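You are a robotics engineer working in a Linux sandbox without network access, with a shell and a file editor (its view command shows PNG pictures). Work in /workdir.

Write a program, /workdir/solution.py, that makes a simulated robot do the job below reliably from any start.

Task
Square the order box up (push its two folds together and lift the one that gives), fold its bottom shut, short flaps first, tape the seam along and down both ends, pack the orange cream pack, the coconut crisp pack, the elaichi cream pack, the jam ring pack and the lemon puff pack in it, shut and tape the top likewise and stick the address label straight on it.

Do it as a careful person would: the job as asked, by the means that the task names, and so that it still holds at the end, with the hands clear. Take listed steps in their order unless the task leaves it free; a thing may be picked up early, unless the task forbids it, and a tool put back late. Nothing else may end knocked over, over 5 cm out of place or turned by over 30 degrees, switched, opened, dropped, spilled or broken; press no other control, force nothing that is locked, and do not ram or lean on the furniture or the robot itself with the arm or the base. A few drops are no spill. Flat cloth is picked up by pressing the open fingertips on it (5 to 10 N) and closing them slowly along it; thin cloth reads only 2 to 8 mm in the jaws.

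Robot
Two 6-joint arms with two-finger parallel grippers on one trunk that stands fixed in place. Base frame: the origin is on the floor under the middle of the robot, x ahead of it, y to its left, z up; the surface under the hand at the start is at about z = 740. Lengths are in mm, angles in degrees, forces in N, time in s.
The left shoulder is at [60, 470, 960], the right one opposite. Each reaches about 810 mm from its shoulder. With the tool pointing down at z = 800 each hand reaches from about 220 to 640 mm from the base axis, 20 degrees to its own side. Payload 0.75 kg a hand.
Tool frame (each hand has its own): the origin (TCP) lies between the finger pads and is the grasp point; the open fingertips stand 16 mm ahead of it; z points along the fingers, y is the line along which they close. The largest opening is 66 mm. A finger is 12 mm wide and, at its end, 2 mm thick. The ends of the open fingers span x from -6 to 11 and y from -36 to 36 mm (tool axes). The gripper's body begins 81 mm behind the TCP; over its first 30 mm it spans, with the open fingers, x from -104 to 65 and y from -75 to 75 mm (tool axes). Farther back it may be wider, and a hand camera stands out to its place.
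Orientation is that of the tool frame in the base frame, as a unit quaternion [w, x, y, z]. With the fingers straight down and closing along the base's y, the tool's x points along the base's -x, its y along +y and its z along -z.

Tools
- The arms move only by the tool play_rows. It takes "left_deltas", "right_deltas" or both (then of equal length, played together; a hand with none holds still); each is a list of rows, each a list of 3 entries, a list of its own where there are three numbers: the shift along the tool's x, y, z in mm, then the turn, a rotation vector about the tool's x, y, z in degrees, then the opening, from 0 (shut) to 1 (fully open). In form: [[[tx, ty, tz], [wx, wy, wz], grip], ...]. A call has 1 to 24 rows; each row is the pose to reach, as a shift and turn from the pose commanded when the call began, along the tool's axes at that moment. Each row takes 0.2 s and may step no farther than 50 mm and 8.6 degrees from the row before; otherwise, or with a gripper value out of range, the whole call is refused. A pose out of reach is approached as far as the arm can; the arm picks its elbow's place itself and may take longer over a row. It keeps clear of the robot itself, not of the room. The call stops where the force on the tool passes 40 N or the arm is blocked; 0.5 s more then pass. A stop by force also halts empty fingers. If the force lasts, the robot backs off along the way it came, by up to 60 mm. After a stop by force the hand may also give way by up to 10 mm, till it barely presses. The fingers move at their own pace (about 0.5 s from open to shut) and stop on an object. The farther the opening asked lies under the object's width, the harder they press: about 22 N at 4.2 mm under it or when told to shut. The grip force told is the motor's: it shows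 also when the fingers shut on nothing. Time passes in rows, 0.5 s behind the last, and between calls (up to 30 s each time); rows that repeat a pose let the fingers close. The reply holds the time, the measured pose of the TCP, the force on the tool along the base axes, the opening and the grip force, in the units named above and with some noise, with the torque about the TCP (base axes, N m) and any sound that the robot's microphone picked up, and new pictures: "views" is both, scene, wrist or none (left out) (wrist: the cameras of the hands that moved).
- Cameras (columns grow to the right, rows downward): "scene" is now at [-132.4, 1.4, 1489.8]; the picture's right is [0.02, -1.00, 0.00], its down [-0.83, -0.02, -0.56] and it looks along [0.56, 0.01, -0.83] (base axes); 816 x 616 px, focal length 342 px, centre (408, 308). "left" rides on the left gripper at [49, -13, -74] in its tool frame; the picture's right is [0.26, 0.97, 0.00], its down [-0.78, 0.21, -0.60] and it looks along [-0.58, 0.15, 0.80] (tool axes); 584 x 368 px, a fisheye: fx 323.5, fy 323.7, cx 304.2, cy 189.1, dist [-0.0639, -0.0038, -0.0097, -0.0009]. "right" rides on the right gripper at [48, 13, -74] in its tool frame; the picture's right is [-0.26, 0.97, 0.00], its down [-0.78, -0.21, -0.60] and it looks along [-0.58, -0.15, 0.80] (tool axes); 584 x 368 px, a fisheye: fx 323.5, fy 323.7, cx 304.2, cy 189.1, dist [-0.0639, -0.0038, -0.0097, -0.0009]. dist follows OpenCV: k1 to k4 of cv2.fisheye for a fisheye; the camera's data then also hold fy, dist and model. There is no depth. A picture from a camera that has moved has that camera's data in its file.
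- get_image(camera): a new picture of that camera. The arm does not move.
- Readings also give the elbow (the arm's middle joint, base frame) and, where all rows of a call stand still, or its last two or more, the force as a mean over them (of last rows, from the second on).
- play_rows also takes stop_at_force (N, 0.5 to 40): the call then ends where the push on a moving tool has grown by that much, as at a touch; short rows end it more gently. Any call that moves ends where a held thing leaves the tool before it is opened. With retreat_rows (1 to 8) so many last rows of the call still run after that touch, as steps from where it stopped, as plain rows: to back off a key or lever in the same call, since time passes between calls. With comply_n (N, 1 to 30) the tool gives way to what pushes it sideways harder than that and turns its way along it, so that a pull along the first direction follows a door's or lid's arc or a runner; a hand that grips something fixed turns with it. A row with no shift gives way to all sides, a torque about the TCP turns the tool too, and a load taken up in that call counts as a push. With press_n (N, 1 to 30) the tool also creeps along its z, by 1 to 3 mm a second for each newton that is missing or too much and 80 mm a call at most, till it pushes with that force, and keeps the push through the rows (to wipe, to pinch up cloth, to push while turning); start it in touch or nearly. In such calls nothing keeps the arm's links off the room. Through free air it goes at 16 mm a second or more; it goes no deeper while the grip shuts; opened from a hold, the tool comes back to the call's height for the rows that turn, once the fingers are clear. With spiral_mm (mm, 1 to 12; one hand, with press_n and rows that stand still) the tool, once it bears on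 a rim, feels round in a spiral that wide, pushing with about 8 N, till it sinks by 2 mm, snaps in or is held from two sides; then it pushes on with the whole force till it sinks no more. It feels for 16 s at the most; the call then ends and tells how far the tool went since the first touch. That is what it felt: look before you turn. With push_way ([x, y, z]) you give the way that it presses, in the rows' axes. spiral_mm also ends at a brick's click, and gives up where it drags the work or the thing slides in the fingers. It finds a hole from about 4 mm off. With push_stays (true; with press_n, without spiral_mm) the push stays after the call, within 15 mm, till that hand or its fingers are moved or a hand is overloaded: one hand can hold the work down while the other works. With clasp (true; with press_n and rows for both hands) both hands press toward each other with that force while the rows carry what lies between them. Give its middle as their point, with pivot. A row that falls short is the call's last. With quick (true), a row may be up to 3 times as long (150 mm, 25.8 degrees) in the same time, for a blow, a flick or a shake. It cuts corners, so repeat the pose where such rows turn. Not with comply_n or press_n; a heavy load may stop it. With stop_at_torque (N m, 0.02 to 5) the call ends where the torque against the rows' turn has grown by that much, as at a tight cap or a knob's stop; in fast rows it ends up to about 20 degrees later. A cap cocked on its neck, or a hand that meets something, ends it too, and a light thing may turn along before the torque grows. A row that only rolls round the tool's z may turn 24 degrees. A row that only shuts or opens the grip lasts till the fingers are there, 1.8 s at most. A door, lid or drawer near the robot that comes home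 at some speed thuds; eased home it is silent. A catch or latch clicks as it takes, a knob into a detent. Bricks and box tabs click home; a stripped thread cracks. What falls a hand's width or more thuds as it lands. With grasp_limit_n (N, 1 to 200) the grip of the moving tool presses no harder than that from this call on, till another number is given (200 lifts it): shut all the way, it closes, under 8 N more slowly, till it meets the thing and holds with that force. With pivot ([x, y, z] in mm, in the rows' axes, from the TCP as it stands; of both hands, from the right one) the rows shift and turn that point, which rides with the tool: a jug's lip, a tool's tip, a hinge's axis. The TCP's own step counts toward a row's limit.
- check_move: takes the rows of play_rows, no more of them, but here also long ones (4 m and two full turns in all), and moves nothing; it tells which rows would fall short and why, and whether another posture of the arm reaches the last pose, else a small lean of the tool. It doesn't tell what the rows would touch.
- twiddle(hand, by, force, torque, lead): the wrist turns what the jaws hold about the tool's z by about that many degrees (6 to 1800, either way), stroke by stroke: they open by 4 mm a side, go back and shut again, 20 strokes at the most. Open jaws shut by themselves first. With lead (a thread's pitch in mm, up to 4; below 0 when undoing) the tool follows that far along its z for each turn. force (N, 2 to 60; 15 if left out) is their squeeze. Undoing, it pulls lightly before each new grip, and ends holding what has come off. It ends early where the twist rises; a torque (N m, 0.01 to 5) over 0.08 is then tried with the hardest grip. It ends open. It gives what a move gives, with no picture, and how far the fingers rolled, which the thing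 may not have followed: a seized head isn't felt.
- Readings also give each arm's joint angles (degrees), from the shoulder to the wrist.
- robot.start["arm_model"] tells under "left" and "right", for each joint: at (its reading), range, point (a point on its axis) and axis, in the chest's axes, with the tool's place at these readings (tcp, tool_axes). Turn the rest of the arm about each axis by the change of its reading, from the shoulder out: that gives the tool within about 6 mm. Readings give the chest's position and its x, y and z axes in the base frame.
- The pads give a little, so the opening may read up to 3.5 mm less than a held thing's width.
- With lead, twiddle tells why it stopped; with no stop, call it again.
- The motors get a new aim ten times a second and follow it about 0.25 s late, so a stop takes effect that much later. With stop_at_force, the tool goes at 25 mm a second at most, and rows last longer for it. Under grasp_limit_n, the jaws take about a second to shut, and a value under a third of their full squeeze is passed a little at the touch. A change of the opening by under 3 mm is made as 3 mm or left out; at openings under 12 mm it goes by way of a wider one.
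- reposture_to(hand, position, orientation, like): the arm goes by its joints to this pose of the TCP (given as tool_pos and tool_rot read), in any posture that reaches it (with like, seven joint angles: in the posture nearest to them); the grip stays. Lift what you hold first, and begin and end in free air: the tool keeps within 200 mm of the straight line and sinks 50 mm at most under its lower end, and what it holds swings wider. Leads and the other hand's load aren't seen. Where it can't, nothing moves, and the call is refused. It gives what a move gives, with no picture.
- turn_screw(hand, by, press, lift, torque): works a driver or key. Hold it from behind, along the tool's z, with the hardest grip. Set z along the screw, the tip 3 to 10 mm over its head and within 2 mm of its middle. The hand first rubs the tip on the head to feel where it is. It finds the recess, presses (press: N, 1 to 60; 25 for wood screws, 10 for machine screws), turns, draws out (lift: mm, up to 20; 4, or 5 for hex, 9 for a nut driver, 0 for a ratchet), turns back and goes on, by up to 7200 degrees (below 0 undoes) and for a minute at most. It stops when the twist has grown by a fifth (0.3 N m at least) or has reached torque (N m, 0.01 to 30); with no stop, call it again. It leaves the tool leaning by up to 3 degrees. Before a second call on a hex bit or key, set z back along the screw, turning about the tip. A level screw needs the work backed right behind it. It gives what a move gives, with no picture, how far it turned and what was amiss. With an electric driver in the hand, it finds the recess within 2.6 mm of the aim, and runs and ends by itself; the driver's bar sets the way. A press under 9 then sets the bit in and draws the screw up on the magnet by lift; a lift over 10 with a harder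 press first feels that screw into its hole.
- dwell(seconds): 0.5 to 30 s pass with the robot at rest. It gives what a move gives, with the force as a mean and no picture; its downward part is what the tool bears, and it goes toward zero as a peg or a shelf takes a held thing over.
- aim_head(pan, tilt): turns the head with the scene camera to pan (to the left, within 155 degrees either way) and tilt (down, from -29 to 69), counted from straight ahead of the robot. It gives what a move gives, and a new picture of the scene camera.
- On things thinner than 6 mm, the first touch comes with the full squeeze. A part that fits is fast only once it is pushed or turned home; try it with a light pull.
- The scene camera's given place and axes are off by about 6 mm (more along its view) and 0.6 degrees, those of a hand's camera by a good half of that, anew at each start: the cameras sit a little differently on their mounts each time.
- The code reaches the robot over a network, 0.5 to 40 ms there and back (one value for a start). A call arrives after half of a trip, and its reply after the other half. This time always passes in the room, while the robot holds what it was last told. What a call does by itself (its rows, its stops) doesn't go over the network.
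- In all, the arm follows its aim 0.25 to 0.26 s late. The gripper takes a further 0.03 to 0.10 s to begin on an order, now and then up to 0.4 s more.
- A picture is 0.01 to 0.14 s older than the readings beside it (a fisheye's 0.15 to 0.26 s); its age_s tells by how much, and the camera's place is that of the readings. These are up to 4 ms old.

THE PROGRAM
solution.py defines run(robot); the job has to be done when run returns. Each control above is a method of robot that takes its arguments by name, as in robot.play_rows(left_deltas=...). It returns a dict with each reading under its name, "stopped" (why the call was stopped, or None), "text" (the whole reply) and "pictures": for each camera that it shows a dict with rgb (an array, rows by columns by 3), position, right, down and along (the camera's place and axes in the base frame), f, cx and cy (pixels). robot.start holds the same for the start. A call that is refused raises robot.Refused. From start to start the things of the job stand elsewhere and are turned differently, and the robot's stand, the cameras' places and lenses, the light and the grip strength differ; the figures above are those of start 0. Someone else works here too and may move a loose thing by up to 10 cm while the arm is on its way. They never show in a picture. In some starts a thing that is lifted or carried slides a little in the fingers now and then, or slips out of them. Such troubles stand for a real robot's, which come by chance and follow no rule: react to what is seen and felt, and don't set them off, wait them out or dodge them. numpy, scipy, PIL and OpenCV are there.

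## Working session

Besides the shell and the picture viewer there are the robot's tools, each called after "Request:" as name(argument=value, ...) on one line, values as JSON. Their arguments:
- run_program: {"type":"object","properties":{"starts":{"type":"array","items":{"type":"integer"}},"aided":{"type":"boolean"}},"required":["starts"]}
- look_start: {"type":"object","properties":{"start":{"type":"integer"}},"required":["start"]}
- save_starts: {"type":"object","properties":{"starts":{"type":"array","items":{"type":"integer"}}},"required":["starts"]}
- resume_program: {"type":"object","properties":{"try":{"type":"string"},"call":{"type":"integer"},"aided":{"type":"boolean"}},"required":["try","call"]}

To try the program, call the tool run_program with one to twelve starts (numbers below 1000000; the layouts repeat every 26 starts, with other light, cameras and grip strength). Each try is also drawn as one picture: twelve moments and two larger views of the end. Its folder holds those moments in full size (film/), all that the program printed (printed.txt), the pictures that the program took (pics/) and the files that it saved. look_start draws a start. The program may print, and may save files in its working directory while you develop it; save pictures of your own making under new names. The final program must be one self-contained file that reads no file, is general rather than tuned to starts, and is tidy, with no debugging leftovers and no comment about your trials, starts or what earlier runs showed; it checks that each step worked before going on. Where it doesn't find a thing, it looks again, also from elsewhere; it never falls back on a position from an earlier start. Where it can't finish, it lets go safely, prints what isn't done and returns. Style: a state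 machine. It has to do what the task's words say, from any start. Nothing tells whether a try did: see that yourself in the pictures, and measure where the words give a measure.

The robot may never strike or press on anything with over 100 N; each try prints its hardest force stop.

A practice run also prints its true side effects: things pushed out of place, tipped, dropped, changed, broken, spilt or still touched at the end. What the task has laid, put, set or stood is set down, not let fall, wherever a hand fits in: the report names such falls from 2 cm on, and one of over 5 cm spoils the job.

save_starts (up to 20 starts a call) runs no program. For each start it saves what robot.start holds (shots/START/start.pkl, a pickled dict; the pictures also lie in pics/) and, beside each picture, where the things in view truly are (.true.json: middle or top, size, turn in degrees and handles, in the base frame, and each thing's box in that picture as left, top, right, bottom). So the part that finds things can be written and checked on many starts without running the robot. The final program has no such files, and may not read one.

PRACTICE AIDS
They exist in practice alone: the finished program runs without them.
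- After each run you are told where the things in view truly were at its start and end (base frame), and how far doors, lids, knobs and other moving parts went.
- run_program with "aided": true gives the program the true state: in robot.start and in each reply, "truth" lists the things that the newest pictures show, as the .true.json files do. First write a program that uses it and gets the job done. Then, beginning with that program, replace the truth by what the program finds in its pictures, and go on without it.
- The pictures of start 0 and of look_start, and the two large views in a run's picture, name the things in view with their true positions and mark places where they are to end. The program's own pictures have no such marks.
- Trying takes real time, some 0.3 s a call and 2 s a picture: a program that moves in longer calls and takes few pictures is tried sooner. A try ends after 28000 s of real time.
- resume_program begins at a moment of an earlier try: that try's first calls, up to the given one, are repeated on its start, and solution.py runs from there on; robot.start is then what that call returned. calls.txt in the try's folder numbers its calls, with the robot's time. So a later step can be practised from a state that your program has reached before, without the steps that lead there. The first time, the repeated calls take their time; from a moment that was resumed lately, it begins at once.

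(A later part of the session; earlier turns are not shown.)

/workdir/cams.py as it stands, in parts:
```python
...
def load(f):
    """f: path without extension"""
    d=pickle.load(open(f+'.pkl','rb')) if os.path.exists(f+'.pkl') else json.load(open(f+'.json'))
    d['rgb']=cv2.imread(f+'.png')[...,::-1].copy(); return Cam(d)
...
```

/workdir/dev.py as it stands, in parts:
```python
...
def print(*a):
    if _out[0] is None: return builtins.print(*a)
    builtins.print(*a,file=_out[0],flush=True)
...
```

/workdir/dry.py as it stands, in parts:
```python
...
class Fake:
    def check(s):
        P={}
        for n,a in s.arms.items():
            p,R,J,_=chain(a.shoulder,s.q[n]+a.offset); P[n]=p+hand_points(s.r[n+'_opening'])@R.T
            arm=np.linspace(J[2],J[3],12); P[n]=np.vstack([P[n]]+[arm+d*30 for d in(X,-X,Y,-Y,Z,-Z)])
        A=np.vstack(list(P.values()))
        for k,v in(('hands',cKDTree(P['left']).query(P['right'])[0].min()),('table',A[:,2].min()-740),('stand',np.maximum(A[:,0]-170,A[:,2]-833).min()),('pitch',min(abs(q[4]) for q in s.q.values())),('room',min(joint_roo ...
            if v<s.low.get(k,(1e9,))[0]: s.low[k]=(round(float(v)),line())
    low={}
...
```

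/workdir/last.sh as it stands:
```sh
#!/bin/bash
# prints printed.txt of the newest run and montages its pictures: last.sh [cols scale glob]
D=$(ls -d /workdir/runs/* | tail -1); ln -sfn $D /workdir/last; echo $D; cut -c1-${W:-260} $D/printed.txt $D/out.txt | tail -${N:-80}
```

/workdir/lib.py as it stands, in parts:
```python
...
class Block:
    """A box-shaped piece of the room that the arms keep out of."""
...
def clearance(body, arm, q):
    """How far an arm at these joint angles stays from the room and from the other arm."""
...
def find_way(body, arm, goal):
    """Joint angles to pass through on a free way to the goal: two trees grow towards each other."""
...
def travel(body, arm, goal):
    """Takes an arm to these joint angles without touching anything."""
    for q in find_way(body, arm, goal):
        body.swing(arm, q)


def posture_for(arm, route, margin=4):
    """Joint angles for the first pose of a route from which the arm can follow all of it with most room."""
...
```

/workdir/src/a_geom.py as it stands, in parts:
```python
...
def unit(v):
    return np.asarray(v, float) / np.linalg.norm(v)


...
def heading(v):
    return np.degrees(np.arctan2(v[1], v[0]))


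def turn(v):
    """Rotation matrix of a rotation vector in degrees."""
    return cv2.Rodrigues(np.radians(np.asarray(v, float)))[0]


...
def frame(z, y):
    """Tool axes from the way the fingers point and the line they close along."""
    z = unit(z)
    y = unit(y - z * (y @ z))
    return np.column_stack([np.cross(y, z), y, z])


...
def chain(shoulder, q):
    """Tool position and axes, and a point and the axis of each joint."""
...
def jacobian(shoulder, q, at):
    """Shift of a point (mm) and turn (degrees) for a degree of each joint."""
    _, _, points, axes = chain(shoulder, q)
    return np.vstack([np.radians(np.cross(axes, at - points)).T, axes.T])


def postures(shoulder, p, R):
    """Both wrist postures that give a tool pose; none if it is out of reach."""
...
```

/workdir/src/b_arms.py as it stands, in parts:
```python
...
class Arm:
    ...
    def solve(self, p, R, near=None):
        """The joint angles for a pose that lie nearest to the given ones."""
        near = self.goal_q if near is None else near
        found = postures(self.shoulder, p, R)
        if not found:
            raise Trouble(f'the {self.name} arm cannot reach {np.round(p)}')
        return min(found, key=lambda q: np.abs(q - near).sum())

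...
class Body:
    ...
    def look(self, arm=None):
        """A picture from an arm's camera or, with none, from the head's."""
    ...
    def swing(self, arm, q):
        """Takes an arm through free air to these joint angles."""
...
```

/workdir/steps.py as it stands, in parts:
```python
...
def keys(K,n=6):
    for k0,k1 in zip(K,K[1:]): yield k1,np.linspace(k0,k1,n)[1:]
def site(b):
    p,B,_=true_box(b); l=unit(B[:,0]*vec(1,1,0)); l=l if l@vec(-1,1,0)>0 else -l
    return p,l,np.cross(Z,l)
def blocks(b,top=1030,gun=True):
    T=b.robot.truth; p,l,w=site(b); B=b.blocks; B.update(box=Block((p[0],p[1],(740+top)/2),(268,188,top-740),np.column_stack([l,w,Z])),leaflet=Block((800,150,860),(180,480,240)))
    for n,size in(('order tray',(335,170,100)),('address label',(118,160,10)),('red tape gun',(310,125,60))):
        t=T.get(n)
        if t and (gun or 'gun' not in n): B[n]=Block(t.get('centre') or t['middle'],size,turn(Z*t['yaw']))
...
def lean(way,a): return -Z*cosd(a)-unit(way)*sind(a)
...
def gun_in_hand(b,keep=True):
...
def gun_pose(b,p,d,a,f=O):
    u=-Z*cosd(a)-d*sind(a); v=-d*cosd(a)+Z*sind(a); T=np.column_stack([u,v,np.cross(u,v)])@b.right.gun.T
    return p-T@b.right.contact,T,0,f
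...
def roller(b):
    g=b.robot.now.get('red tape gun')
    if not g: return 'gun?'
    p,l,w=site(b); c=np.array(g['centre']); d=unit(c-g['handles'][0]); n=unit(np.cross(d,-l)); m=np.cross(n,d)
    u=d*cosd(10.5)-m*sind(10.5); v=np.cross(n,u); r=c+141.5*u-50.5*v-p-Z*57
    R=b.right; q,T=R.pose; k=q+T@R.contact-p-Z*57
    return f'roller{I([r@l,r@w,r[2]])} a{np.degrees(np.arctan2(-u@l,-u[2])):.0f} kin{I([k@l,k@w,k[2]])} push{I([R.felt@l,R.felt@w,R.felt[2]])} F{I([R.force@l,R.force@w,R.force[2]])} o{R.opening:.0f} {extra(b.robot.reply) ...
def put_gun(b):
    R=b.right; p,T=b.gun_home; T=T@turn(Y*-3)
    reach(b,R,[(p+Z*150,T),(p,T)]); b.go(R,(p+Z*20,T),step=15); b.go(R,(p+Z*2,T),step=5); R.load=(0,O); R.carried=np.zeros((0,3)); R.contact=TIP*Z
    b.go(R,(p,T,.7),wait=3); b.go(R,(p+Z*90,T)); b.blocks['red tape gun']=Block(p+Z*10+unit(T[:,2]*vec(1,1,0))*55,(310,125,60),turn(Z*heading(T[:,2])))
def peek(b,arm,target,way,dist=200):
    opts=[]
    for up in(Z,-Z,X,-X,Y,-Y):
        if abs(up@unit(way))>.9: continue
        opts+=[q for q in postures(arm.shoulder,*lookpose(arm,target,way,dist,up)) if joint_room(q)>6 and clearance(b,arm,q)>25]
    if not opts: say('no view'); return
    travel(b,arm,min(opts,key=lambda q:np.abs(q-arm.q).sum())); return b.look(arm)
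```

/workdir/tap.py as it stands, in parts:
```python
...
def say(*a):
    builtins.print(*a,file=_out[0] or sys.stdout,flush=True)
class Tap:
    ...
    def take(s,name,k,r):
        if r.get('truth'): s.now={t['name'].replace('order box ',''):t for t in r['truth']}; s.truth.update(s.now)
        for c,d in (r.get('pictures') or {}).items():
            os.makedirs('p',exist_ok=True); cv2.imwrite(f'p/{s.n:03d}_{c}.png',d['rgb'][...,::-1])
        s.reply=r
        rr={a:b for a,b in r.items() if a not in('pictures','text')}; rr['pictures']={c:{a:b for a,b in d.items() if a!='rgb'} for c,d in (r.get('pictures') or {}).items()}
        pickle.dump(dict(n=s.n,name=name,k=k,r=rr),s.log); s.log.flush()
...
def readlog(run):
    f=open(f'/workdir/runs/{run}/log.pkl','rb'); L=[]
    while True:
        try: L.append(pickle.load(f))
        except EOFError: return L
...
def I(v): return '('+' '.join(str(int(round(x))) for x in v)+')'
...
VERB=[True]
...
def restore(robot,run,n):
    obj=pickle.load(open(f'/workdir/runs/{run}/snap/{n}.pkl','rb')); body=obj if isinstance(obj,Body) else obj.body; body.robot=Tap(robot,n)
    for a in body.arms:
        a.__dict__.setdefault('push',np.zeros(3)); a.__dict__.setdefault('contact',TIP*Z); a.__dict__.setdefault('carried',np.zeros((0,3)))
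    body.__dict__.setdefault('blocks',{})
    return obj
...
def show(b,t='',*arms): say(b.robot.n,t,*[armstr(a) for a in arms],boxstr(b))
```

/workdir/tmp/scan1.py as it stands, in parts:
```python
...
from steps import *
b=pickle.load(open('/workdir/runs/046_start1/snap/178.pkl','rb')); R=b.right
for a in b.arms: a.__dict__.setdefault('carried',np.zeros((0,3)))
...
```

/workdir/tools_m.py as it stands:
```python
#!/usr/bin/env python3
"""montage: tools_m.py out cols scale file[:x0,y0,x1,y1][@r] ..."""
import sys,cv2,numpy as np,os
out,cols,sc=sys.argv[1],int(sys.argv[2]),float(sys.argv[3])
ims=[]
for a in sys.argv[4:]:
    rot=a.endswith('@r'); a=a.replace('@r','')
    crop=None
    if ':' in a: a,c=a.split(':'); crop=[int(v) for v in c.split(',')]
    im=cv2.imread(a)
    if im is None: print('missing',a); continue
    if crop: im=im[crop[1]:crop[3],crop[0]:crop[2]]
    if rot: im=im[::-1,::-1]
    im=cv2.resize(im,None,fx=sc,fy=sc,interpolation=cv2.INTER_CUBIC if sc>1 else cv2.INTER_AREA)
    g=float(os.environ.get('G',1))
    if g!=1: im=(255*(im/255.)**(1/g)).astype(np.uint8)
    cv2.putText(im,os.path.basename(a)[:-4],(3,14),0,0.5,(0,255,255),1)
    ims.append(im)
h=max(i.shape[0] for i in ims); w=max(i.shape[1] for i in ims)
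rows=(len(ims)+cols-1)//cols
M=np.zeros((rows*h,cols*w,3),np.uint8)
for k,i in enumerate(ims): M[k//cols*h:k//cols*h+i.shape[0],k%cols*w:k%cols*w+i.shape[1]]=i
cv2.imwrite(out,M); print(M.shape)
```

```bash
cd /workdir; cat > tmp/t1.py <<'E'
import sys; sys.path.insert(0,'/workdir')
from steps import *
import tap
b=pickle.load(open('/workdir/runs/050_start1/snap/208.pkl','rb')); R=b.right
print(b.blocks.keys(),[ (k,v.centre,v.half) for k,v in b.blocks.items()])
class T: pass
b.robot=T(); log=readlog('050_start1')
for e in log:
    if e['r'].get('truth'): b.robot.now={t['name'].replace('order box ',''):t for t in e['r']['truth']}
p,l,w=site(b); top=p+Z*57
def at(e,z,a=0,fe=0,fz=0): return gun_pose(b,top+l*e+Z*z,l,a,l*fe-Z*fz)
K=[(-40,50,35),(-40,12,35),(-40,12,35,0,3),(-10,12,35,0,3),(20,12,38,0,5),(50,12,42,0,7),(90,12,48,0,7),(124,12,55,0,7),(128,16,57),(165,16,62),(160,-8,68),(146,-8,68,-3),(146,-8,68,-6),(146,-28,68,-6),(146,-55,68,-6),(146,-55,50,-4),(147,-55,40,-3),(148,-55,32,-3)]
q=posture_for(R,[at(*k) for k in K]); print(R.goal_q,q)
for x in find_way(b,R,q): print(x,chain(R.shoulder,x)[0],clearance(b,R,x))
print(log[-1]['k'], log[-1]['r']['right_joint angles'])
for k in [(-170,-55,-40),(-146,-55,-40),(-146,0,-40),(-130,12,-20),(-60,12,-10),(0,12,-10),(0,12,5),(30,12,-50)]+K: print(k,*postures(R.shoulder,*at(*k)[:2]))
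E
python tmp/t1.py
```

```text
dict_keys(['box', 'leaflet', 'address label', 'red tape gun']) [('box', array([400.5, -65.4, 842.5]), array([134. ,  94. , 102.5])), ('leaflet', array([800., 150., 860.]), array([ 90., 240., 120.])), ('address label', array([ 637., -190.,  815.]), array([59., 80.,  5.])), ('red tape gun', array([ 422., -334.,  805.]), array([155. ,  62.5,  30. ]))]
[ 18.5  22.8  48.5  37.8  65.9 147.9] [ 65.3   3.5  85.1 134.9 -42.5  12.6]
[-10.7 -26.2 106.3  82.   15.6  85.7] [ 470.4 -493.5 1332.8] 87.10000000000002
[ 65.3   3.5  85.1 134.9 -42.5  12.6] [ 367.5  -30.8 1171.6] 19.808594215240106
{'hand': 'right', 'position': [462.74084597257473, -489.56958394053055, 1341.0546695634073], 'orientation': [0.08676520425646753, 0.6407110472738151, 0.12935305447724327, 0.7518170924693265], 'like': [-9.911175135558427, -26.02681152654539, 0.0, 106.39109281318532, 80.01741377878169, 15.225938015426166, 84.52423581559496]} [-9.9, -25.9, 0.0, 106.5, 79.8, 15.3, 85.5]
(-170, -55, -40) [  4.5  50.2  40.7  63.8  74.2 142.1] [   4.5   50.2   40.7 -116.2  -74.2  -37.9]
(-146, -55, -40) [  6.2  44.3  51.7  65.1  70.5 138. ] [   6.2   44.3   51.7 -114.9  -70.5  -42. ]
(-146, 0, -40) [  6.2  44.1  41.6  62.3  75.1 147.7] [   6.2   44.1   41.6 -117.7  -75.1  -32.3]
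(-130, 12, -20) [ 14.5  24.8  60.3  49.9  61.8 140.1] [  14.5   24.8   60.3 -130.1  -61.8  -39.9]
(-60, 12, -10) [ 27.6  10.5  78.   38.6  46.8 143.7] [  27.6   10.5   78.  -141.4  -46.8  -36.3]
(0, 12, -10) [ 35.5   5.9  84.1  32.7  40.9 151.7] [  35.5    5.9   84.1 -147.3  -40.9  -28.3]
(0, 12, 5) [ 47.4   2.5  86.1   4.5  35.4 168.5] [  47.4    2.5   86.1 -175.5  -35.4  -11.5]
(30, 12, -50) [ 18.2  22.3  84.8  75.2  59.3 137.2] [  18.2   22.3   84.8 -104.8  -59.3  -42.8]
(-40, 50, 35) [  65.3    3.5   85.1  -45.1   42.5 -167.4] [ 65.3   3.5  85.1 134.9 -42.5  12.6]
(-40, 12, 35) [  65.3    3.8   92.   -51.5   37.7 -159.1] [ 65.3   3.8  92.  128.5 -37.7  20.9]
(-40, 12, 35, 0, 3) [  65.3    3.8   92.   -51.5   37.7 -159.1] [ 65.3   3.8  92.  128.5 -37.7  20.9]
(-10, 12, 35, 0, 3) [  69.7    5.1   90.3  -53.9   41.4 -155.4] [ 69.7   5.1  90.3 126.1 -41.4  24.6]
(20, 12, 38, 0, 5) [  75.8    8.    88.1  -59.5   46.9 -150.7] [ 75.8   8.   88.1 120.5 -46.9  29.3]
(50, 12, 42, 0, 7) [  81.9   12.2   84.7  -64.3   53.  -147.8] [ 81.9  12.2  84.7 115.7 -53.   32.2]
(90, 12, 48, 0, 7) [  89.2   19.5   77.9  -68.9   61.3 -146.9] [ 89.2  19.5  77.9 111.1 -61.3  33.1]
(124, 12, 55, 0, 7) [  95.    28.1   69.4  -72.8   68.7 -148.9] [ 95.   28.1  69.4 107.2 -68.7  31.1]
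(128, 16, 57) [  95.9   29.8   67.4  -73.7   70.3 -150.2] [ 95.9  29.8  67.4 106.3 -70.3  29.8]
(165, 16, 62) [ 100.2   39.4   55.   -75.4   76.4 -155.3] [100.2  39.4  55.  104.6 -76.4  24.7]
(160, -8, 68) [ 101.    43.6   57.5  -79.9   77.3 -152.7] [101.   43.6  57.5 100.1 -77.3  27.3]
(146, -8, 68, -3) [ 100.    41.1   62.1  -80.6   76.  -150.8] [100.   41.1  62.1  99.4 -76.   29.2]
(146, -8, 68, -6) [ 100.    41.1   62.1  -80.6   76.  -150.8] [100.   41.1  62.1  99.4 -76.   29.2]
(146, -28, 68, -6) [ 100.    42.3   63.8  -81.3   75.5 -147.8] [100.   42.3  63.8  98.7 -75.5  32.2]
(146, -55, 68, -6) [ 100.    44.2   65.6  -82.3   75.  -144. ] [100.   44.2  65.6  97.7 -75.   36. ]
(146, -55, 50, -4) [  95.3   30.6   74.6  -73.4   65.1 -137.8] [ 95.3  30.6  74.6 106.6 -65.1  42.2]
(147, -55, 40, -3) [  91.5   23.6   79.3  -67.9   58.5 -135.4] [ 91.5  23.6  79.3 112.1 -58.5  44.6]
(148, -55, 32, -3) [  87.7   18.5   83.   -63.    52.6 -134.4] [ 87.7  18.5  83.  117.  -52.6  45.6]
```

```bash
cd /workdir; cat >> steps.py <<'E'
def place_point(arm,q,point):
    q=q.copy()
    for _ in range(12):
        p,T=chain(arm.shoulder,q)[:2]; at=p+T@arm.contact
        q[:3]+=np.linalg.solve(jacobian(arm.shoulder,q,at)[:3,:3],point-at)
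    return q
def flip(b,arm,q1,n=5):
    q0=arm.goal_q; P=[(lambda p,T:p+T@arm.contact)(*chain(arm.shoulder,q)[:2]) for q in(q0,q1)]
    for k in np.linspace(0,1,n+1)[1:]:
        q=place_point(arm,q0+(q1-q0)*k,P[0]+(P[1]-P[0])*k); b.swing(arm,q); say(b.robot.n,I(q),I(arm.q),roller(b)); gun_in_hand(b,False)
E
cat > solution.py <<'E'
import sys; sys.path.insert(0,'/workdir')
from steps import *
@guard
def run(robot):
    b=restore(robot,'050_start1',208); L,R=b.arms; VERB[0]=False
    p,l,w=site(b); top=p+Z*57
    def at(e,z,a=0,fe=0,fz=0): return gun_pose(b,top+l*e+Z*z,l,a,l*fe-Z*fz)
    def go(*K):
        for k in K: st=b.go(R,at(*k),step=8,wait=1); say(b.robot.n,k,roller(b),st or '')
    go((-40,40,-10),(20,25,-10)); b.look(); go((20,24,-30),(20,22,-42)); b.look(); go((20,24,-50),(20,32,-58)); b.look()
    go((20,50,-40),(-20,50,-10)); b.look(); gun_in_hand(b,False)
    flip(b,R,postures(R.shoulder,*at(-40,50,22)[:2])[1])
    K=[(-40,40,22),(-40,12,22),(-40,12,22,0,7),(-10,12,22,0,7),(20,12,25,0,7),(50,12,30,0,7),(90,12,38,0,7),(124,12,48,0,7),(128,16,52),(165,16,62),(160,-8,75),(146,-8,75,-3),(146,-8,75,-6),(146,-28,75,-6),(146,-55,75,-6),(146,-55,50,-4),(147,-55,40,-3),(148,-55,32,-3)]
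    go(*K[:-3]); b.look(); go(*K[-3:]); go((190,-50,50),(190,40,50),(150,70,50)); b.look(); show(b)
E
python dry.py 050_start1 208 | tail -3 | cut -c1-400
```

```text
dry ok, 77 s,  {'hands': (66, [64, 14, 9]), 'table': (168, [64, 14, 9]), 'stand': (75, [64, 14, 9]), 'pitch': (5, [64, 12, 114]), 'room': (18, [64, 12, 114])}
```

Request:
resume_program(try="050_start1", call=208, aided=true)

```text
start 1: the program ran to its end; ended at 457 s after 46 calls; force stops 0; side effects: order box back bottom is still touched; order gun is still touched; picture: runs/051_start1/film.png
truly, at the start (base frame, mm): order box middle [421.0, 104.0, 742.0], turned -84.0 degrees; orange cream pack middle [313.0, 355.0, 766.0], turned -84.0 degrees; order box inside top [374.0, 99.0, 833.0], turned -84.0 degrees; coconut crisp pack middle [376.0, 367.0, 766.0], turned -87.0 degrees; elaichi cream pack middle [440.0, 367.0, 766.0], turned -83.0 degrees; jam ring pack middle [503.0, 379.0, 766.0], turned -86.0 degrees; lemon puff pack middle [568.0, 379.0, 766.0], turned -84.0 degrees; address label middle [637.0, -190.0, 815.0], turned -90.0 degrees; order box back bottom flap middle [340.0, -85.0, 752.0], turned to 0.0 degrees (shut 90.0, open 0.0); order box back wall middle [438.0, -75.0, 752.0], turned to 178.0 degrees (shut 90.0, open 0.0); order box front bottom flap middle [322.0, 94.0, 742.0], turned to 0.0 degrees (shut 90.0, open 0.0); order box left bottom flap middle [322.0, 135.0, 749.0], turned to 0.0 degrees (shut 90.0, open 0.0); order box left wall middle [417.0, 144.0, 749.0], turned to 2.0 degrees (shut 90.0, open 0.0); order tray middle [440.0, 370.0, 746.0], turned -85.0 degrees; order box back top flap middle [537.0, -65.0, 752.0], turned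 to 0.0 degrees (shut 90.0, open 0.0); order box front top flap middle [519.0, 114.0, 742.0], turned to 0.0 degrees (shut 90.0, open 0.0)
truly, at the end (base frame, mm): order box middle [347.0, -142.0, 884.0], turned -36.0 degrees; orange cream pack middle [313.0, 355.0, 766.0], turned -84.0 degrees; order box inside top [402.0, -68.0, 931.0], turned -36.0 degrees; coconut crisp pack middle [376.0, 367.0, 766.0], turned -87.0 degrees; elaichi cream pack middle [440.0, 367.0, 766.0], turned -83.0 degrees; jam ring pack middle [503.0, 379.0, 766.0], turned -86.0 degrees; lemon puff pack middle [568.0, 379.0, 766.0], turned -84.0 degrees; address label middle [637.0, -190.0, 815.0], turned -90.0 degrees; order box back bottom flap middle [425.0, -27.0, 937.0], turned to 90.3 degrees (shut 90.0, open 0.0); red tape gun middle [211.0, 66.0, 1129.0], turned -37.0 degrees; order box left bottom flap middle [331.0, -14.0, 933.0], turned to 90.0 degrees (shut 90.0, open 0.0); order box front bottom flap middle [374.0, -105.0, 937.0], turned to 89.9 degrees (shut 90.0, open 0.0); order box left wall middle [293.0, 12.0, 884.0], turned to 91.7 degrees (shut 90.0, open 0.0); order box left top flap middle [293.0, 12.0, 789.0], turned to -0.0 degrees (shut 90.0, open 0.0); order box front top flap middle [348.0, -141.0, 785.0], turned to 1.7 degrees (shut 90.0, open 0.0); order box right top flap middle [506.0, -144.0, 789.0], turned to 0.0 degrees (shut 90.0, open 0.0)
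truly, parts that move: order box back bottom flap turns from 90 (shut) to 0 (open) degrees: 0 at the start, 0 to 90.3 on the way, 90.3 at the end; order box back wall turns from 90 (shut) to 0 (open) degrees: 178 at the start, 178 to 178 on the way, 178 at the end; order box front bottom flap turns from 90 (shut) to 0 (open) degrees: 0 at the start, 0 to 90.3 on the way, 89.9 at the end; order box left bottom flap turns from 90 (shut) to 0 (open) degrees: 0 at the start, 0 to 90.1 on the way, 90 at the end; order box left wall turns from 90 (shut) to 0 (open) degrees: 2 at the start, 2 to 91.7 on the way, 91.7 at the end; order box back top flap turns from 90 (shut) to 0 (open) degrees: 0 at the start, 0 to 0 on the way, 0 at the end; order box front top flap turns from 90 (shut) to 0 (open) degrees: 0 at the start, 0 to 2.1 on the way, 1.7 at the end; order box left top flap turns from 90 (shut) to 0 (open) degrees: -0 at the start, -0 to -0 on the way, -0 at the end
```

```bash
cd /workdir; ./last.sh; ls last/p | tr '\n' ' '
```

```text
/workdir/runs/051_start1
209 (-40, 40, -10) roller(-34 12 40) a-13 kin(-40 3 36) push(-1 -2 1) F(-3 -5 -2) o22  
210 (20, 25, -10) roller(26 9 24) a-13 kin(19 3 21) push(0 -1 1) F(-1 -4 -2) o22  
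213 (20, 24, -30) roller(24 6 29) a-32 kin(19 -1 23) push(0 2 1) F(3 3 -5) o22  
214 (20, 22, -42) roller(22 5 25) a-44 kin(19 0 20) push(0 2 2) F(2 4 -4) o22  
217 (20, 24, -50) roller(21 4 36) a-52 kin(18 -2 28) push(0 3 0) F(3 2 0) o22  
218 (20, 32, -58) roller(16 5 53) a-61 kin(15 -5 47) push(2 4 -2) F(2 3 3) o22  
221 (20, 50, -40) roller(18 7 50) a-41 kin(15 2 45) push(1 0 1) F(-1 -3 -6) o22  
222 (-20, 50, -10) roller(-17 7 51) a-12 kin(-22 0 50) push(0 2 1) F(-1 -1 -6) o22  
   gun pivot 32.3 twist -1.9 centre (58 17 11)
225 (31 -6 100 57 31 123) (31 -6 100 56 31 124) roller(-18 7 47) a-8 kin(-23 2 48) push(0 -2 0) F(-1 -4 -3) o22 
   gun pivot 32.5 twist -1.9 centre (58 17 11)
226 (38 -16 115 82 13 92) (38 -16 115 82 14 93) roller(-21 9 45) a1 kin(-27 2 47) push(0 -4 0) F(-2 -3 -2) o22 
   gun pivot 32.6 twist -2.4 centre (58 17 11)
227 (49 -17 116 108 -5 61) (49 -17 117 104 -4 65) roller(-26 10 42) a12 kin(-33 1 46) push(1 8 4) F(-1 -3 -3) o22 
   gun pivot 32.7 twist -2.2 centre (58 17 12)
228 (56 -10 103 134 -23 29) (56 -9 103 134 -23 30) roller(-27 12 46) a18 kin(-32 0 49) push(0 1 1) F(0 3 -6) o22 
   gun pivot 32.9 twist -1.9 centre (58 17 11)
229 (55 2 81 159 -40 -2) (55 2 82 160 -40 -1) roller(-28 7 47) a19 kin(-34 -1 48) push(0 3 2) F(-1 4 -6) o22 
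   gun pivot 32.4 twist -2.2 centre (59 16 11)
230 (-40, 40, 22) roller(-30 9 35) a19 kin(-37 2 36) push(0 0 2) F(0 -4 -2) o22  
231 (-40, 12, 22) roller(-34 9 11) a20 kin(-40 0 12) push(0 1 1) F(0 -5 0) o22 {'heard': 'rip'} 
232 (-40, 12, 22, 0, 7) roller(-35 10 11) a20 kin(-39 1 12) push(0 2 -6) F(0 -3 3) o22  
233 (-10, 12, 22, 0, 7) roller(-12 7 11) a21 kin(-16 1 11) push(1 2 -5) F(-2 2 2) o22 {'heard': 'rip'} 
234 (20, 12, 25, 0, 7) roller(19 8 10) a24 kin(16 0 11) push(1 4 -4) F(-2 2 2) o22 {'heard': 'rip'} 
235 (50, 12, 30, 0, 7) roller(44 8 10) a30 kin(45 0 10) push(1 2 -5) F(-2 2 0) o22 {'heard': 'rip'} 
236 (90, 12, 38, 0, 7) roller(84 10 11) a39 kin(87 0 8) push(1 3 -5) F(-2 2 2) o22 {'heard': 'rip, rip'} 
237 (124, 12, 48, 0, 7) roller(121 11 10) a49 kin(124 0 6) push(0 1 -5) F(-3 3 1) o22 {'heard': 'rip'} 
238 (128, 16, 52) roller(130 11 15) a51 kin(131 -2 13) push(0 3 1) F(-3 4 -5) o22  
239 (165, 16, 62) roller(167 15 14) a61 kin(167 -2 13) push(0 2 1) F(-5 4 -5) o22  
240 (160, -8, 75) roller(163 23 -11) a74 kin(162 -1 -13) push(0 2 1) F(-5 4 -4) o22  
241 (146, -8, 75, -3) roller(147 29 -14) a73 kin(144 -1 -12) push(-2 2 1) F(7 -4 -6) o22  
242 (146, -8, 75, -6) roller(146 24 -16) a72 kin(142 -1 -9) push(-5 2 1) F(7 -2 -4) o22 {'heard': 'rip'} 
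243 (146, -28, 75, -6) roller(147 27 -36) a72 kin(142 -1 -29) push(-5 2 1) F(5 -1 -2) o22 {'heard': 'rip'} 
244 (146, -55, 75, -6) roller(147 28 -63) a72 kin(141 -2 -55) push(-5 2 1) F(6 0 -2) o22 {'heard': 'rip'} 
247 (146, -55, 50, -4) roller(147 13 -69) a46 kin(136 3 -61) push(-2 -1 3) F(5 -4 -4) o22  
248 (147, -55, 40, -3) roller(153 10 -67) a35 kin(139 3 -59) push(-1 0 3) F(3 -3 -4) o22  
249 (148, -55, 32, -3) roller(160 8 -61) a27 kin(145 2 -56) push(-2 -1 1) F(5 -4 -2) o22  
250 (190, -50, 50) roller(206 8 -62) a44 kin(193 -1 -52) push(-1 2 1) F(-4 4 -4) o22  
251 (190, 40, 50) roller(213 8 22) a43 kin(198 2 32) push(0 0 3) F(-5 4 -7) o22 {'heard': 'snap'} 
252 (150, 70, 50) roller(170 8 51) a43 kin(156 2 61) push(0 0 3) F(5 -5 -2) o22  
254  box(400 -66 883) l144/-0 w/-1 h/-89 e4 bbf=90 fbf=90 ftf=2 lbf=90 lw=92
212_scene.pkl 212_scene.png 216_scene.pkl 216_scene.png 220_scene.pkl 220_scene.png 224_scene.pkl 224_scene.png 246_scene.pkl 246_scene.png 254_scene.pkl 254_scene.png 
```

```bash
cd /workdir; P=last/p; ./tools_m.py tmp/m.png 3 2.4 $P/212_scene.png:300,170,560,380 $P/216_scene.png:300,170,560,380 $P/220_scene.png:300,170,560,380 $P/224_scene.png:300,170,560,380 $P/246_scene.png:300,220,560,430 $P/254_scene.png:300,220,560,430
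```

```text
(1008, 1872, 3)
```

View /workdir/tmp/m.png

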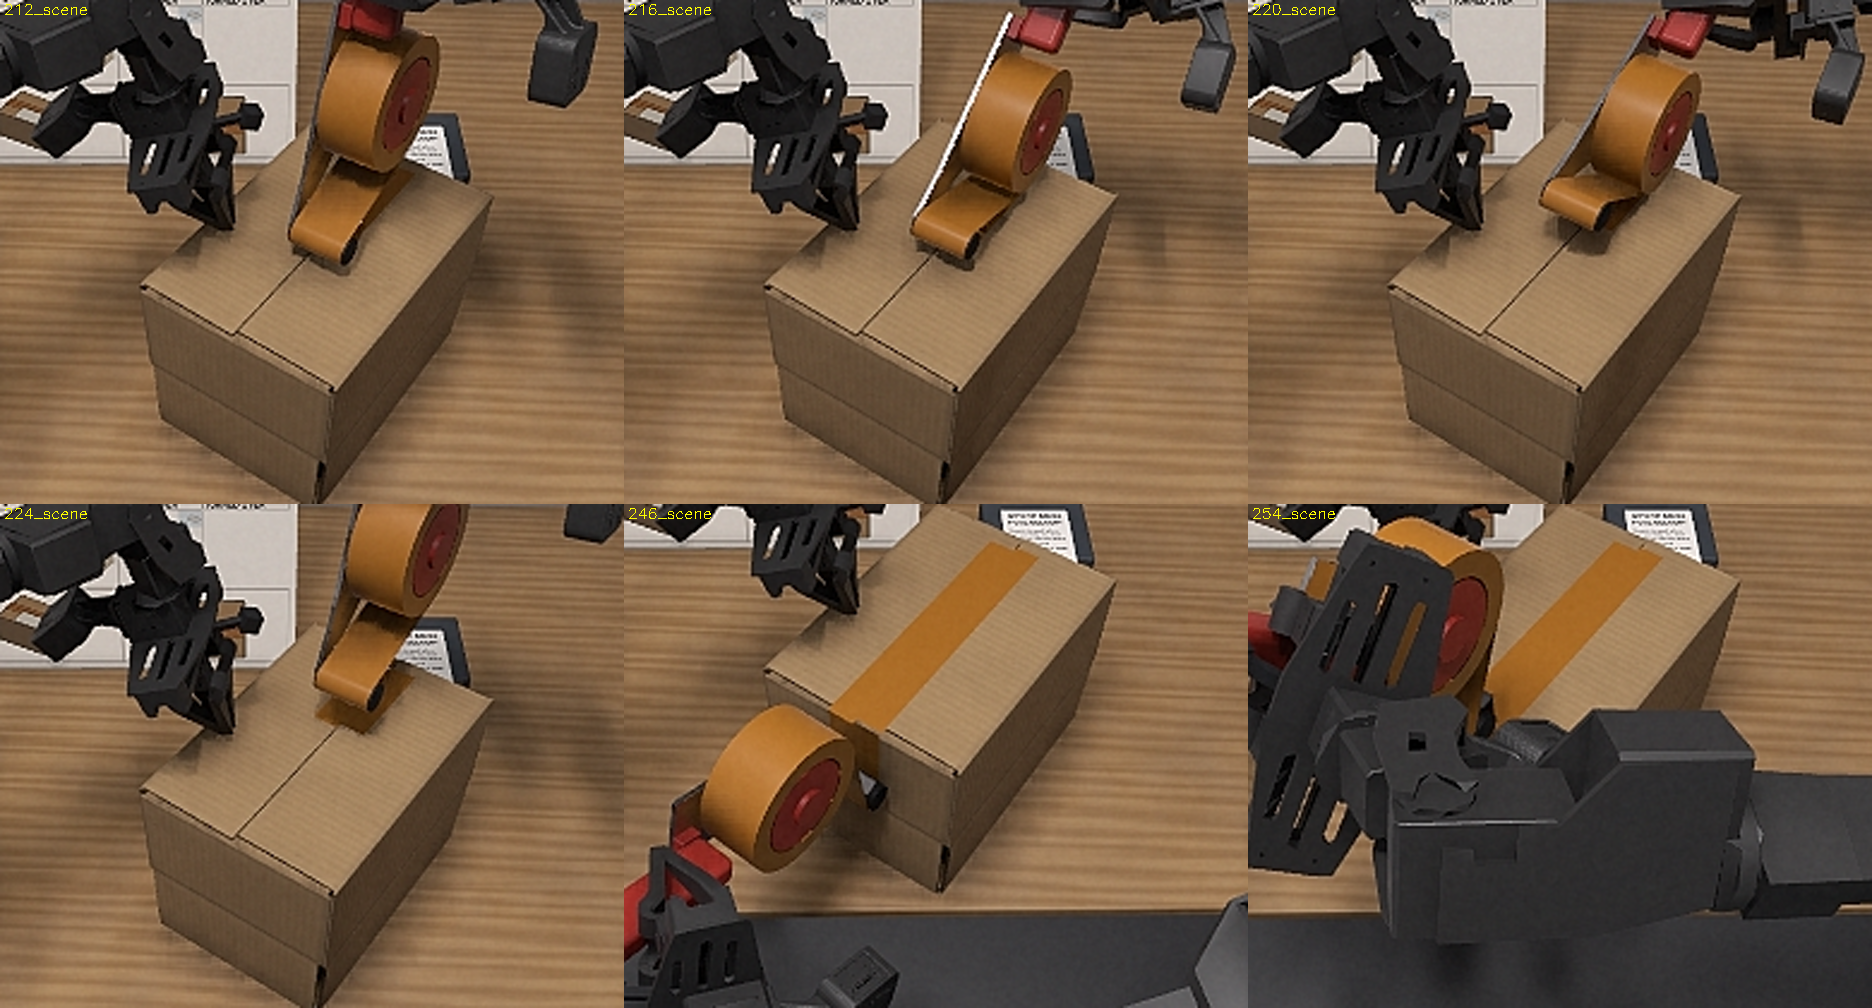

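```bash
cd /workdir; sed -i "s/P\[n\]=p+hand_points(s.r\[n+'_opening'\])@R.T/P[n]=p+np.vstack([hand_points(s.r[n+'_opening']),getattr(a,'carried',np.zeros((0,3)))])@R.T/" dry.py
cat >> steps.py <<'E'
def flip(b,arm,q1,n=5):
    q0=arm.goal_q; P=[(lambda p,T:p+T@arm.contact)(*chain(arm.shoulder,q)[:2]) for q in(q0,q1)]
    for k in np.linspace(0,1,n+1)[1:]: b.swing(arm,place_point(arm,q0+(q1-q0)*k,P[0]+(P[1]-P[0])*k))
def tape(b,a0=-35,a1=75):
    L,R=b.arms; p,l,w=site(b); top=p+Z*57
    def at(e,z,a=0,fe=0,fz=0): return gun_pose(b,top+l*e+Z*z,l,a,l*fe-Z*fz)
    def go(*K):
        for k in K: st=b.go(R,at(*k),step=8,wait=1); say(b.robot.n,k,roller(b).split('F(')[0],b.robot.reply.get('heard',''),st or '')
    K=[(-170,-55,a0),(-146,-55,a0,3),(-146,-55,a0,6),(-146,-30,a0,6),(-146,-8,a0,6),(-150,0,a0),(-150,26,-25),(-112,26,-10),(-112,12,-10),(-112,12,-10,0,6),(-124,12,-10,0,6),(-85,12,-10,0,7),(-45,12,-10,0,7),(-45,12,-10),(-45,36,-10)]
    route=[at(*k) for k in K]; q=[q for q in postures(R.shoulder,*route[0][:2])][0]; travel(b,R,q); go(*K); b.look()
    q,T=L.goal; b.go(L,(q,T,None,O),(q+Z*20,T),step=10); T=frame(lean(l*.5-w,18),l+w*.5); q=top-w*74+l*40-T@vec(-4,0,17); L.contact=vec(-4,0,17)
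    b.go(L,(q+Z*25,T,.1)); b.go(L,(q,T),(q,T,None,-Z*18),step=10); show(b,'hold',L)
    flip(b,R,postures(R.shoulder,*at(-45,40,24)[:2])[1])
    go((-50,12,24),(-50,12,24,0,7),(30,12,26,0,7),(90,12,38,0,7),(124,12,48,0,7),(128,16,52),(165,16,62),(160,-8,a1),(146,-8,a1,-6),(146,-55,a1,-6),(150,-55,a1),(165,-62,55),(180,-65,45),(200,-65,45),(220,-60,45),(240,-50,45),(240,0,45),(200,50,45))
    q,T=L.goal; b.go(L,(q,T,None,O),(q+Z*30,T),step=10)
E
cat > solution.py <<'E'
import sys; sys.path.insert(0,'/workdir')
from steps import *
@guard
def run(robot):
    b=restore(robot,'046_start1',178); L,R=b.arms; VERB[0]=False
    p,l,w=site(b); b.go(R,gun_pose(b,p-l*175,l,-20))
    tape(b)
    blocks(b,945,False); travel(b,L,REST['left'])
    P,T=b.gun_home; b.gun_home=(P+vec(0,-130,0),T); put_gun(b); travel(b,R,REST['right']); b.look(); show(b,'gun down')
    peek(b,R,p-l*134+Z*30,l-Z*.5,170); travel(b,R,REST['right'])
E
python dry.py 046_start1 178 | tail -3 | cut -c1-400
```

```text
DRY FAILED Trouble('the right arm has no posture for [ 364. -472.  909.]') [64, 9, 96, 14]
```

```bash
cd /workdir; sed -i 's/vec(0,-130,0)/vec(70,-130,0)/' solution.py; python dry.py 046_start1 178 | tail -3 | cut -c1-400
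```

```text
DRY FAILED Trouble('the right arm has no posture for [ 434. -472.  909.]') [64, 9, 96, 14]
```

```bash
cd /workdir; cat > tmp/t1.py <<'E'
import sys; sys.path.insert(0,'/workdir')
from steps import *
b=pickle.load(open('/workdir/runs/046_start1/snap/178.pkl','rb')); R=b.right
P,T=b.gun_home; print(P,T)
for d in((0,0,0),(70,-130,0),(0,-130,0),(70,-100,0)):
    for z in(0,150): print(d,z,*postures(R.shoulder,P+d+Z*z,T@turn(Y*-3)))
E
python tmp/t1.py
```

```text
[ 363.7 -342.4  759. ] [[-0.9  0.2  0.5]
 [ 0.1  1.  -0.1]
 [-0.5  0.  -0.9]]
(0, 0, 0) 0 [  36.4   21.7  143.4 -111.7   24.7  154. ] [ 36.4  21.7 143.4  68.3 -24.7 -26. ]
(0, 0, 0) 150 [ 36.4  -9.2 138.3 -43.4  34.4  78.3] [  36.4   -9.2  138.3  136.6  -34.4 -101.7]
(70, -130, 0) 0 [   3.1   23.3  138.6 -155.1   15.8  166.1] [  3.1  23.3 138.6  24.9 -15.8 -13.9]
(70, -130, 0) 150 [  3.1  -5.2 133.9 -19.6  20.   28.7] [   3.1   -5.2  133.9  160.4  -20.  -151.3]
(0, -130, 0) 0 [   4.3   19.2  152.8 -163.    25.3  175.7] [  4.3  19.2 152.8  17.  -25.3  -4.3]
(0, -130, 0) 150 [  4.3 -18.4 146.9 -21.   20.4  30.9] [   4.3  -18.4  146.9  159.   -20.4 -149.1]
(70, -100, 0) 0 [   9.5   23.6  137.9 -142.3   16.4  159.1] [  9.5  23.6 137.9  37.7 -16.4 -20.9]
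(70, -100, 0) 150 [  9.5  -4.6 133.2 -27.4  22.   41.4] [   9.5   -4.6  133.2  152.6  -22.  -138.6]
```

```bash
cd /workdir; cat >> steps.py <<'E'
def put_gun(b):
    R=b.right; p,T=b.gun_home; T=T@turn(Y*-3)
    q=max(postures(R.shoulder,p+Z*20,T),key=joint_room); hi=R.solve(p+Z*130,T,q); say(I(q),I(hi))
    travel(b,R,hi); flip(b,R,q,3); b.go(R,(p+Z*2,T),step=5); R.load=(0,O); R.carried=np.zeros((0,3)); R.contact=TIP*Z
    b.go(R,(p,T,.7),wait=3); flip(b,R,R.solve(p+Z*90,T),3); b.blocks['red tape gun']=Block(p+Z*10+unit(T[:,2]*vec(1,1,0))*55,(310,125,60),turn(Z*heading(T[:,2])))
E
sed -i 's/vec(70,-130,0)/vec(0,-130,0)/' solution.py; python dry.py 046_start1 178 | tail -3 | cut -c1-400
```

```text
dry ok, 128 s,  {'hands': (6, [64, 7, 128, 122]), 'table': (1, [64, 9, 134]), 'stand': (41, [64, 7, 128, 122]), 'pitch': (2, [64, 9, 133, 117]), 'room': (5, [64, 7, 125])}
```

```bash
cd /workdir; sed -i "s/s.low\[k\]=(round(float(v)),line())/s.low[k]=(round(float(v)),line(),[I(chain(a.shoulder,s.q[n]+a.offset)[0]) for n,a in s.arms.items()] if k=='hands' else '')/" dry.py; python dry.py 046_start1 178 | tail -22 | cut -c1-300
```

```text
dry ok, 128 s,  {'hands': (6, [64, 7, 128, 122], ['(409 25 933)', '(293 26 1140)']), 'table': (1, [64, 9, 134], ''), 'stand': (41, [64, 7, 128, 122], ''), 'pitch': (2, [64, 9, 133, 117], ''), 'room': (5, [64, 7, 125], '')}
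```

```bash
cd /workdir; sed -i 's/q=top-w\*74+l\*40/q=top-w*80+l*40/' steps.py; python dry.py 046_start1 178 | tail -22 | cut -c1-300
```

```text
dry ok, 128 s,  {'hands': (11, [64, 7, 128, 122], ['(413 30 931)', '(293 26 1140)']), 'table': (1, [64, 9, 134], ''), 'stand': (41, [64, 7, 128, 122], ''), 'pitch': (2, [64, 9, 133, 117], ''), 'room': (5, [64, 7, 125], '')}
```

Request:
resume_program(try="046_start1", call=178, aided=true)

```text
start 1: the program ran to its end; ended at 426 s after 50 calls; force stops 0; side effects: order gun is still touched; picture: runs/052_start1/film.png
truly, at the start (base frame, mm): order box middle [421.0, 104.0, 742.0], turned -84.0 degrees; orange cream pack middle [313.0, 355.0, 766.0], turned -84.0 degrees; order box inside top [374.0, 99.0, 833.0], turned -84.0 degrees; coconut crisp pack middle [376.0, 367.0, 766.0], turned -87.0 degrees; elaichi cream pack middle [440.0, 367.0, 766.0], turned -83.0 degrees; jam ring pack middle [503.0, 379.0, 766.0], turned -86.0 degrees; lemon puff pack middle [568.0, 379.0, 766.0], turned -84.0 degrees; address label middle [637.0, -190.0, 815.0], turned -90.0 degrees; order box back bottom flap middle [340.0, -85.0, 752.0], turned to 0.0 degrees (shut 90.0, open 0.0); order box back wall middle [438.0, -75.0, 752.0], turned to 178.0 degrees (shut 90.0, open 0.0); order box front bottom flap middle [322.0, 94.0, 742.0], turned to 0.0 degrees (shut 90.0, open 0.0); order box left bottom flap middle [322.0, 135.0, 749.0], turned to 0.0 degrees (shut 90.0, open 0.0); order box left wall middle [417.0, 144.0, 749.0], turned to 2.0 degrees (shut 90.0, open 0.0); order tray middle [440.0, 370.0, 746.0], turned -85.0 degrees; order box back top flap middle [537.0, -65.0, 752.0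], turned to 0.0 degrees (shut 90.0, open 0.0); order box front top flap middle [519.0, 114.0, 742.0], turned to 0.0 degrees (shut 90.0, open 0.0)
truly, at the end (base frame, mm): order box middle [355.0, -142.0, 884.0], turned -33.0 degrees; orange cream pack middle [313.0, 355.0, 766.0], turned -84.0 degrees; order box inside top [405.0, -65.0, 931.0], turned -33.0 degrees; coconut crisp pack middle [376.0, 367.0, 766.0], turned -87.0 degrees; elaichi cream pack middle [440.0, 367.0, 766.0], turned -83.0 degrees; jam ring pack middle [503.0, 379.0, 766.0], turned -86.0 degrees; lemon puff pack middle [568.0, 379.0, 766.0], turned -84.0 degrees; address label middle [637.0, -190.0, 815.0], turned -90.0 degrees; red tape gun middle [575.0, -321.0, 1228.0], turned -43.0 degrees; order box front bottom flap middle [380.0, -104.0, 937.0], turned to 89.7 degrees (shut 90.0, open 0.0); order box back bottom flap middle [429.0, -26.0, 937.0], turned to 90.1 degrees (shut 90.0, open 0.0); order box right top flap middle [514.0, -137.0, 789.0], turned to 0.0 degrees (shut 90.0, open 0.0); order box left bottom flap middle [332.0, -17.0, 933.0], turned to 89.8 degrees (shut 90.0, open 0.0); order tray middle [440.0, 370.0, 746.0], turned -85.0 degrees; label feeder middle [663.0, -190.0, 777.0], turned -90.0 degrees
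truly, parts that move: order box back bottom flap turns from 90 (shut) to 0 (open) degrees: 0 at the start, 0 to 90.3 on the way, 90.1 at the end; order box back wall turns from 90 (shut) to 0 (open) degrees: 178 at the start, 178 to 178 on the way, 178 at the end; order box front bottom flap turns from 90 (shut) to 0 (open) degrees: 0 at the start, 0 to 90.2 on the way, 89.7 at the end; order box left bottom flap turns from 90 (shut) to 0 (open) degrees: 0 at the start, 0 to 90 on the way, 89.8 at the end; order box left wall turns from 90 (shut) to 0 (open) degrees: 2 at the start, 2 to 91.7 on the way, 90.5 at the end; order box back top flap turns from 90 (shut) to 0 (open) degrees: 0 at the start, 0 to 0 on the way, 0 at the end; order box front top flap turns from 90 (shut) to 0 (open) degrees: 0 at the start, 0 to 1.9 on the way, 1.5 at the end; order box left top flap turns from 90 (shut) to 0 (open) degrees: -0 at the start, -0 to -0 on the way, -0 at the end
```

```bash
cd /workdir; ./last.sh; ls last/p | grep png | tr '\n' ' '
```

```text
/workdir/runs/052_start1
182 (-170, -55, -35) roller(-169 -1 -58) a-35 kin(-168 -1 -56) push(0 0 1)   
183 (-146, -55, -35, 3) roller(-146 5 -102) a-36 kin(-141 4 -95) push(2 0 6)   
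184 (-146, -55, -35, 6) roller(-145 -1 -111) a-32 kin(-131 0 -93) push(4 2 8)   
185 R(638 -214 1002) lag(0 0 1) push(0 0 0) F(3 -1 -3) o22 stopped in row 5 (right hand): the arm was blocked; the commanded pose is now the measured {'stopped in row 5 (right hand)': 'the arm was blocked; the commanded pose is now the measured one'}
185 (-146, -30, -35, 6) roller(-147 0 -91) a-32 kin(-132 3 -74) push(0 0 0)   stopped in row 5 (right hand): the arm was blocked; the commanded pose is now the measured one
186 (-146, -8, -35, 6) roller(-144 -9 -12) a-30 kin(-129 -6 5) push(3 1 -1)   
187 (-150, 0, -35) roller(-168 -1 -7) a-29 kin(-153 0 9) push(0 0 -2)   
188 (-150, 26, -25) roller(-168 -2 23) a-20 kin(-153 0 35) push(0 -1 -3)   
189 (-112, 26, -10) roller(-129 -5 30) a-5 kin(-112 -1 38) push(0 -3 -5)   
190 (-112, 12, -10) roller(-128 -7 17) a-6 kin(-112 -2 24) push(0 -2 -6)   
191 (-112, 12, -10, 0, 6) roller(-126 -5 15) a-6 kin(-115 -1 21) push(0 -1 -9)   
192 (-124, 12, -10, 0, 6) roller(-138 -4 9) a-7 kin(-132 1 14) push(1 -1 -7)   
193 (-85, 12, -10, 0, 7) roller(-139 1 3) a-0 kin(-122 8 11) push(4 -1 -8)  rip 
194 (-45, 12, -10, 0, 7) roller(-140 1 3) a7 kin(-107 8 11) push(7 -1 -8)   
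195 (-45, 12, -10) roller(-138 -2 6) a7 kin(-101 1 15) push(6 -2 -4)   
196 (-45, 36, -10) roller(-57 -8 42) a-8 kin(-50 -8 50) push(0 -2 -6)   
201 hold L(422 29 955) lag(7 6 -2) push(-3 1 -16) F(0 1 10) o7 box(395 -66 883) l142/0 w/-0 h/-90 e2 bbf=67 fbf=68 lbf=89 lw=90 rbf=89 rw=90
207 (-50, 12, 24) roller(-56 -7 12) a24 kin(-53 -9 17) push(-1 2 -2)  rip 
208 (-50, 12, 24, 0, 7) roller(-55 -7 10) a24 kin(-52 -7 15) push(0 2 -8)   
209 (30, 12, 26, 0, 7) roller(1 -4 11) a31 kin(20 -1 9) push(1 0 -5)  rip, rip 
210 (90, 12, 38, 0, 7) roller(68 -3 10) a42 kin(86 0 5) push(0 3 -4)  rip, rip 
211 (124, 12, 48, 0, 7) roller(106 -3 10) a51 kin(122 2 2) push(0 1 -4)  rip 
212 (128, 16, 52) roller(115 -7 16) a53 kin(126 -1 13) push(0 3 2)   
213 (165, 16, 62) roller(154 -9 17) a63 kin(163 1 12) push(-1 2 1)   
214 (160, -8, 75) roller(149 -41 9) a78 kin(157 0 -12) push(0 3 1)   
215 (146, -8, 75, -6) roller(156 75 -7) a72 kin(144 -4 -12) push(-5 3 2)  rip 
216 (146, -55, 75, -6) roller(157 80 -47) a73 kin(143 -6 -57) push(-5 3 1)   
217 (150, -55, 75) roller(169 84 -51) a73 kin(155 -2 -62) push(0 0 2)   
218 (165, -62, 55) roller(187 54 -78) a49 kin(171 -2 -72) push(0 1 3)   
219 (180, -65, 45) roller(204 46 -79) a39 kin(189 -1 -73) push(0 -1 3)  snap 
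220 (200, -65, 45) roller(224 44 -78) a39 kin(209 -3 -72) push(0 0 3)   
221 (220, -60, 45) roller(246 40 -75) a38 kin(229 -5 -67) push(0 1 3)   
222 (240, -50, 45) roller(265 42 -64) a39 kin(250 -6 -58) push(0 1 3)   
223 (240, 0, 45) roller(266 40 -14) a39 kin(250 -7 -8) push(0 2 3)   
224 (200, 50, 45) roller(226 41 35) a39 kin(210 -5 41) push(0 1 4)   
(4 13 153 21 -20 -9) (4 -15 149 -28 15 38)
REFUSED reposture_to it found no way there; nothing moved
FAILED Trouble('reposture_to was refused: it found no way there; nothing moved') [64, 9, 133, 596, 46, 308, 281]
178_scene.png 198_scene.png 
```

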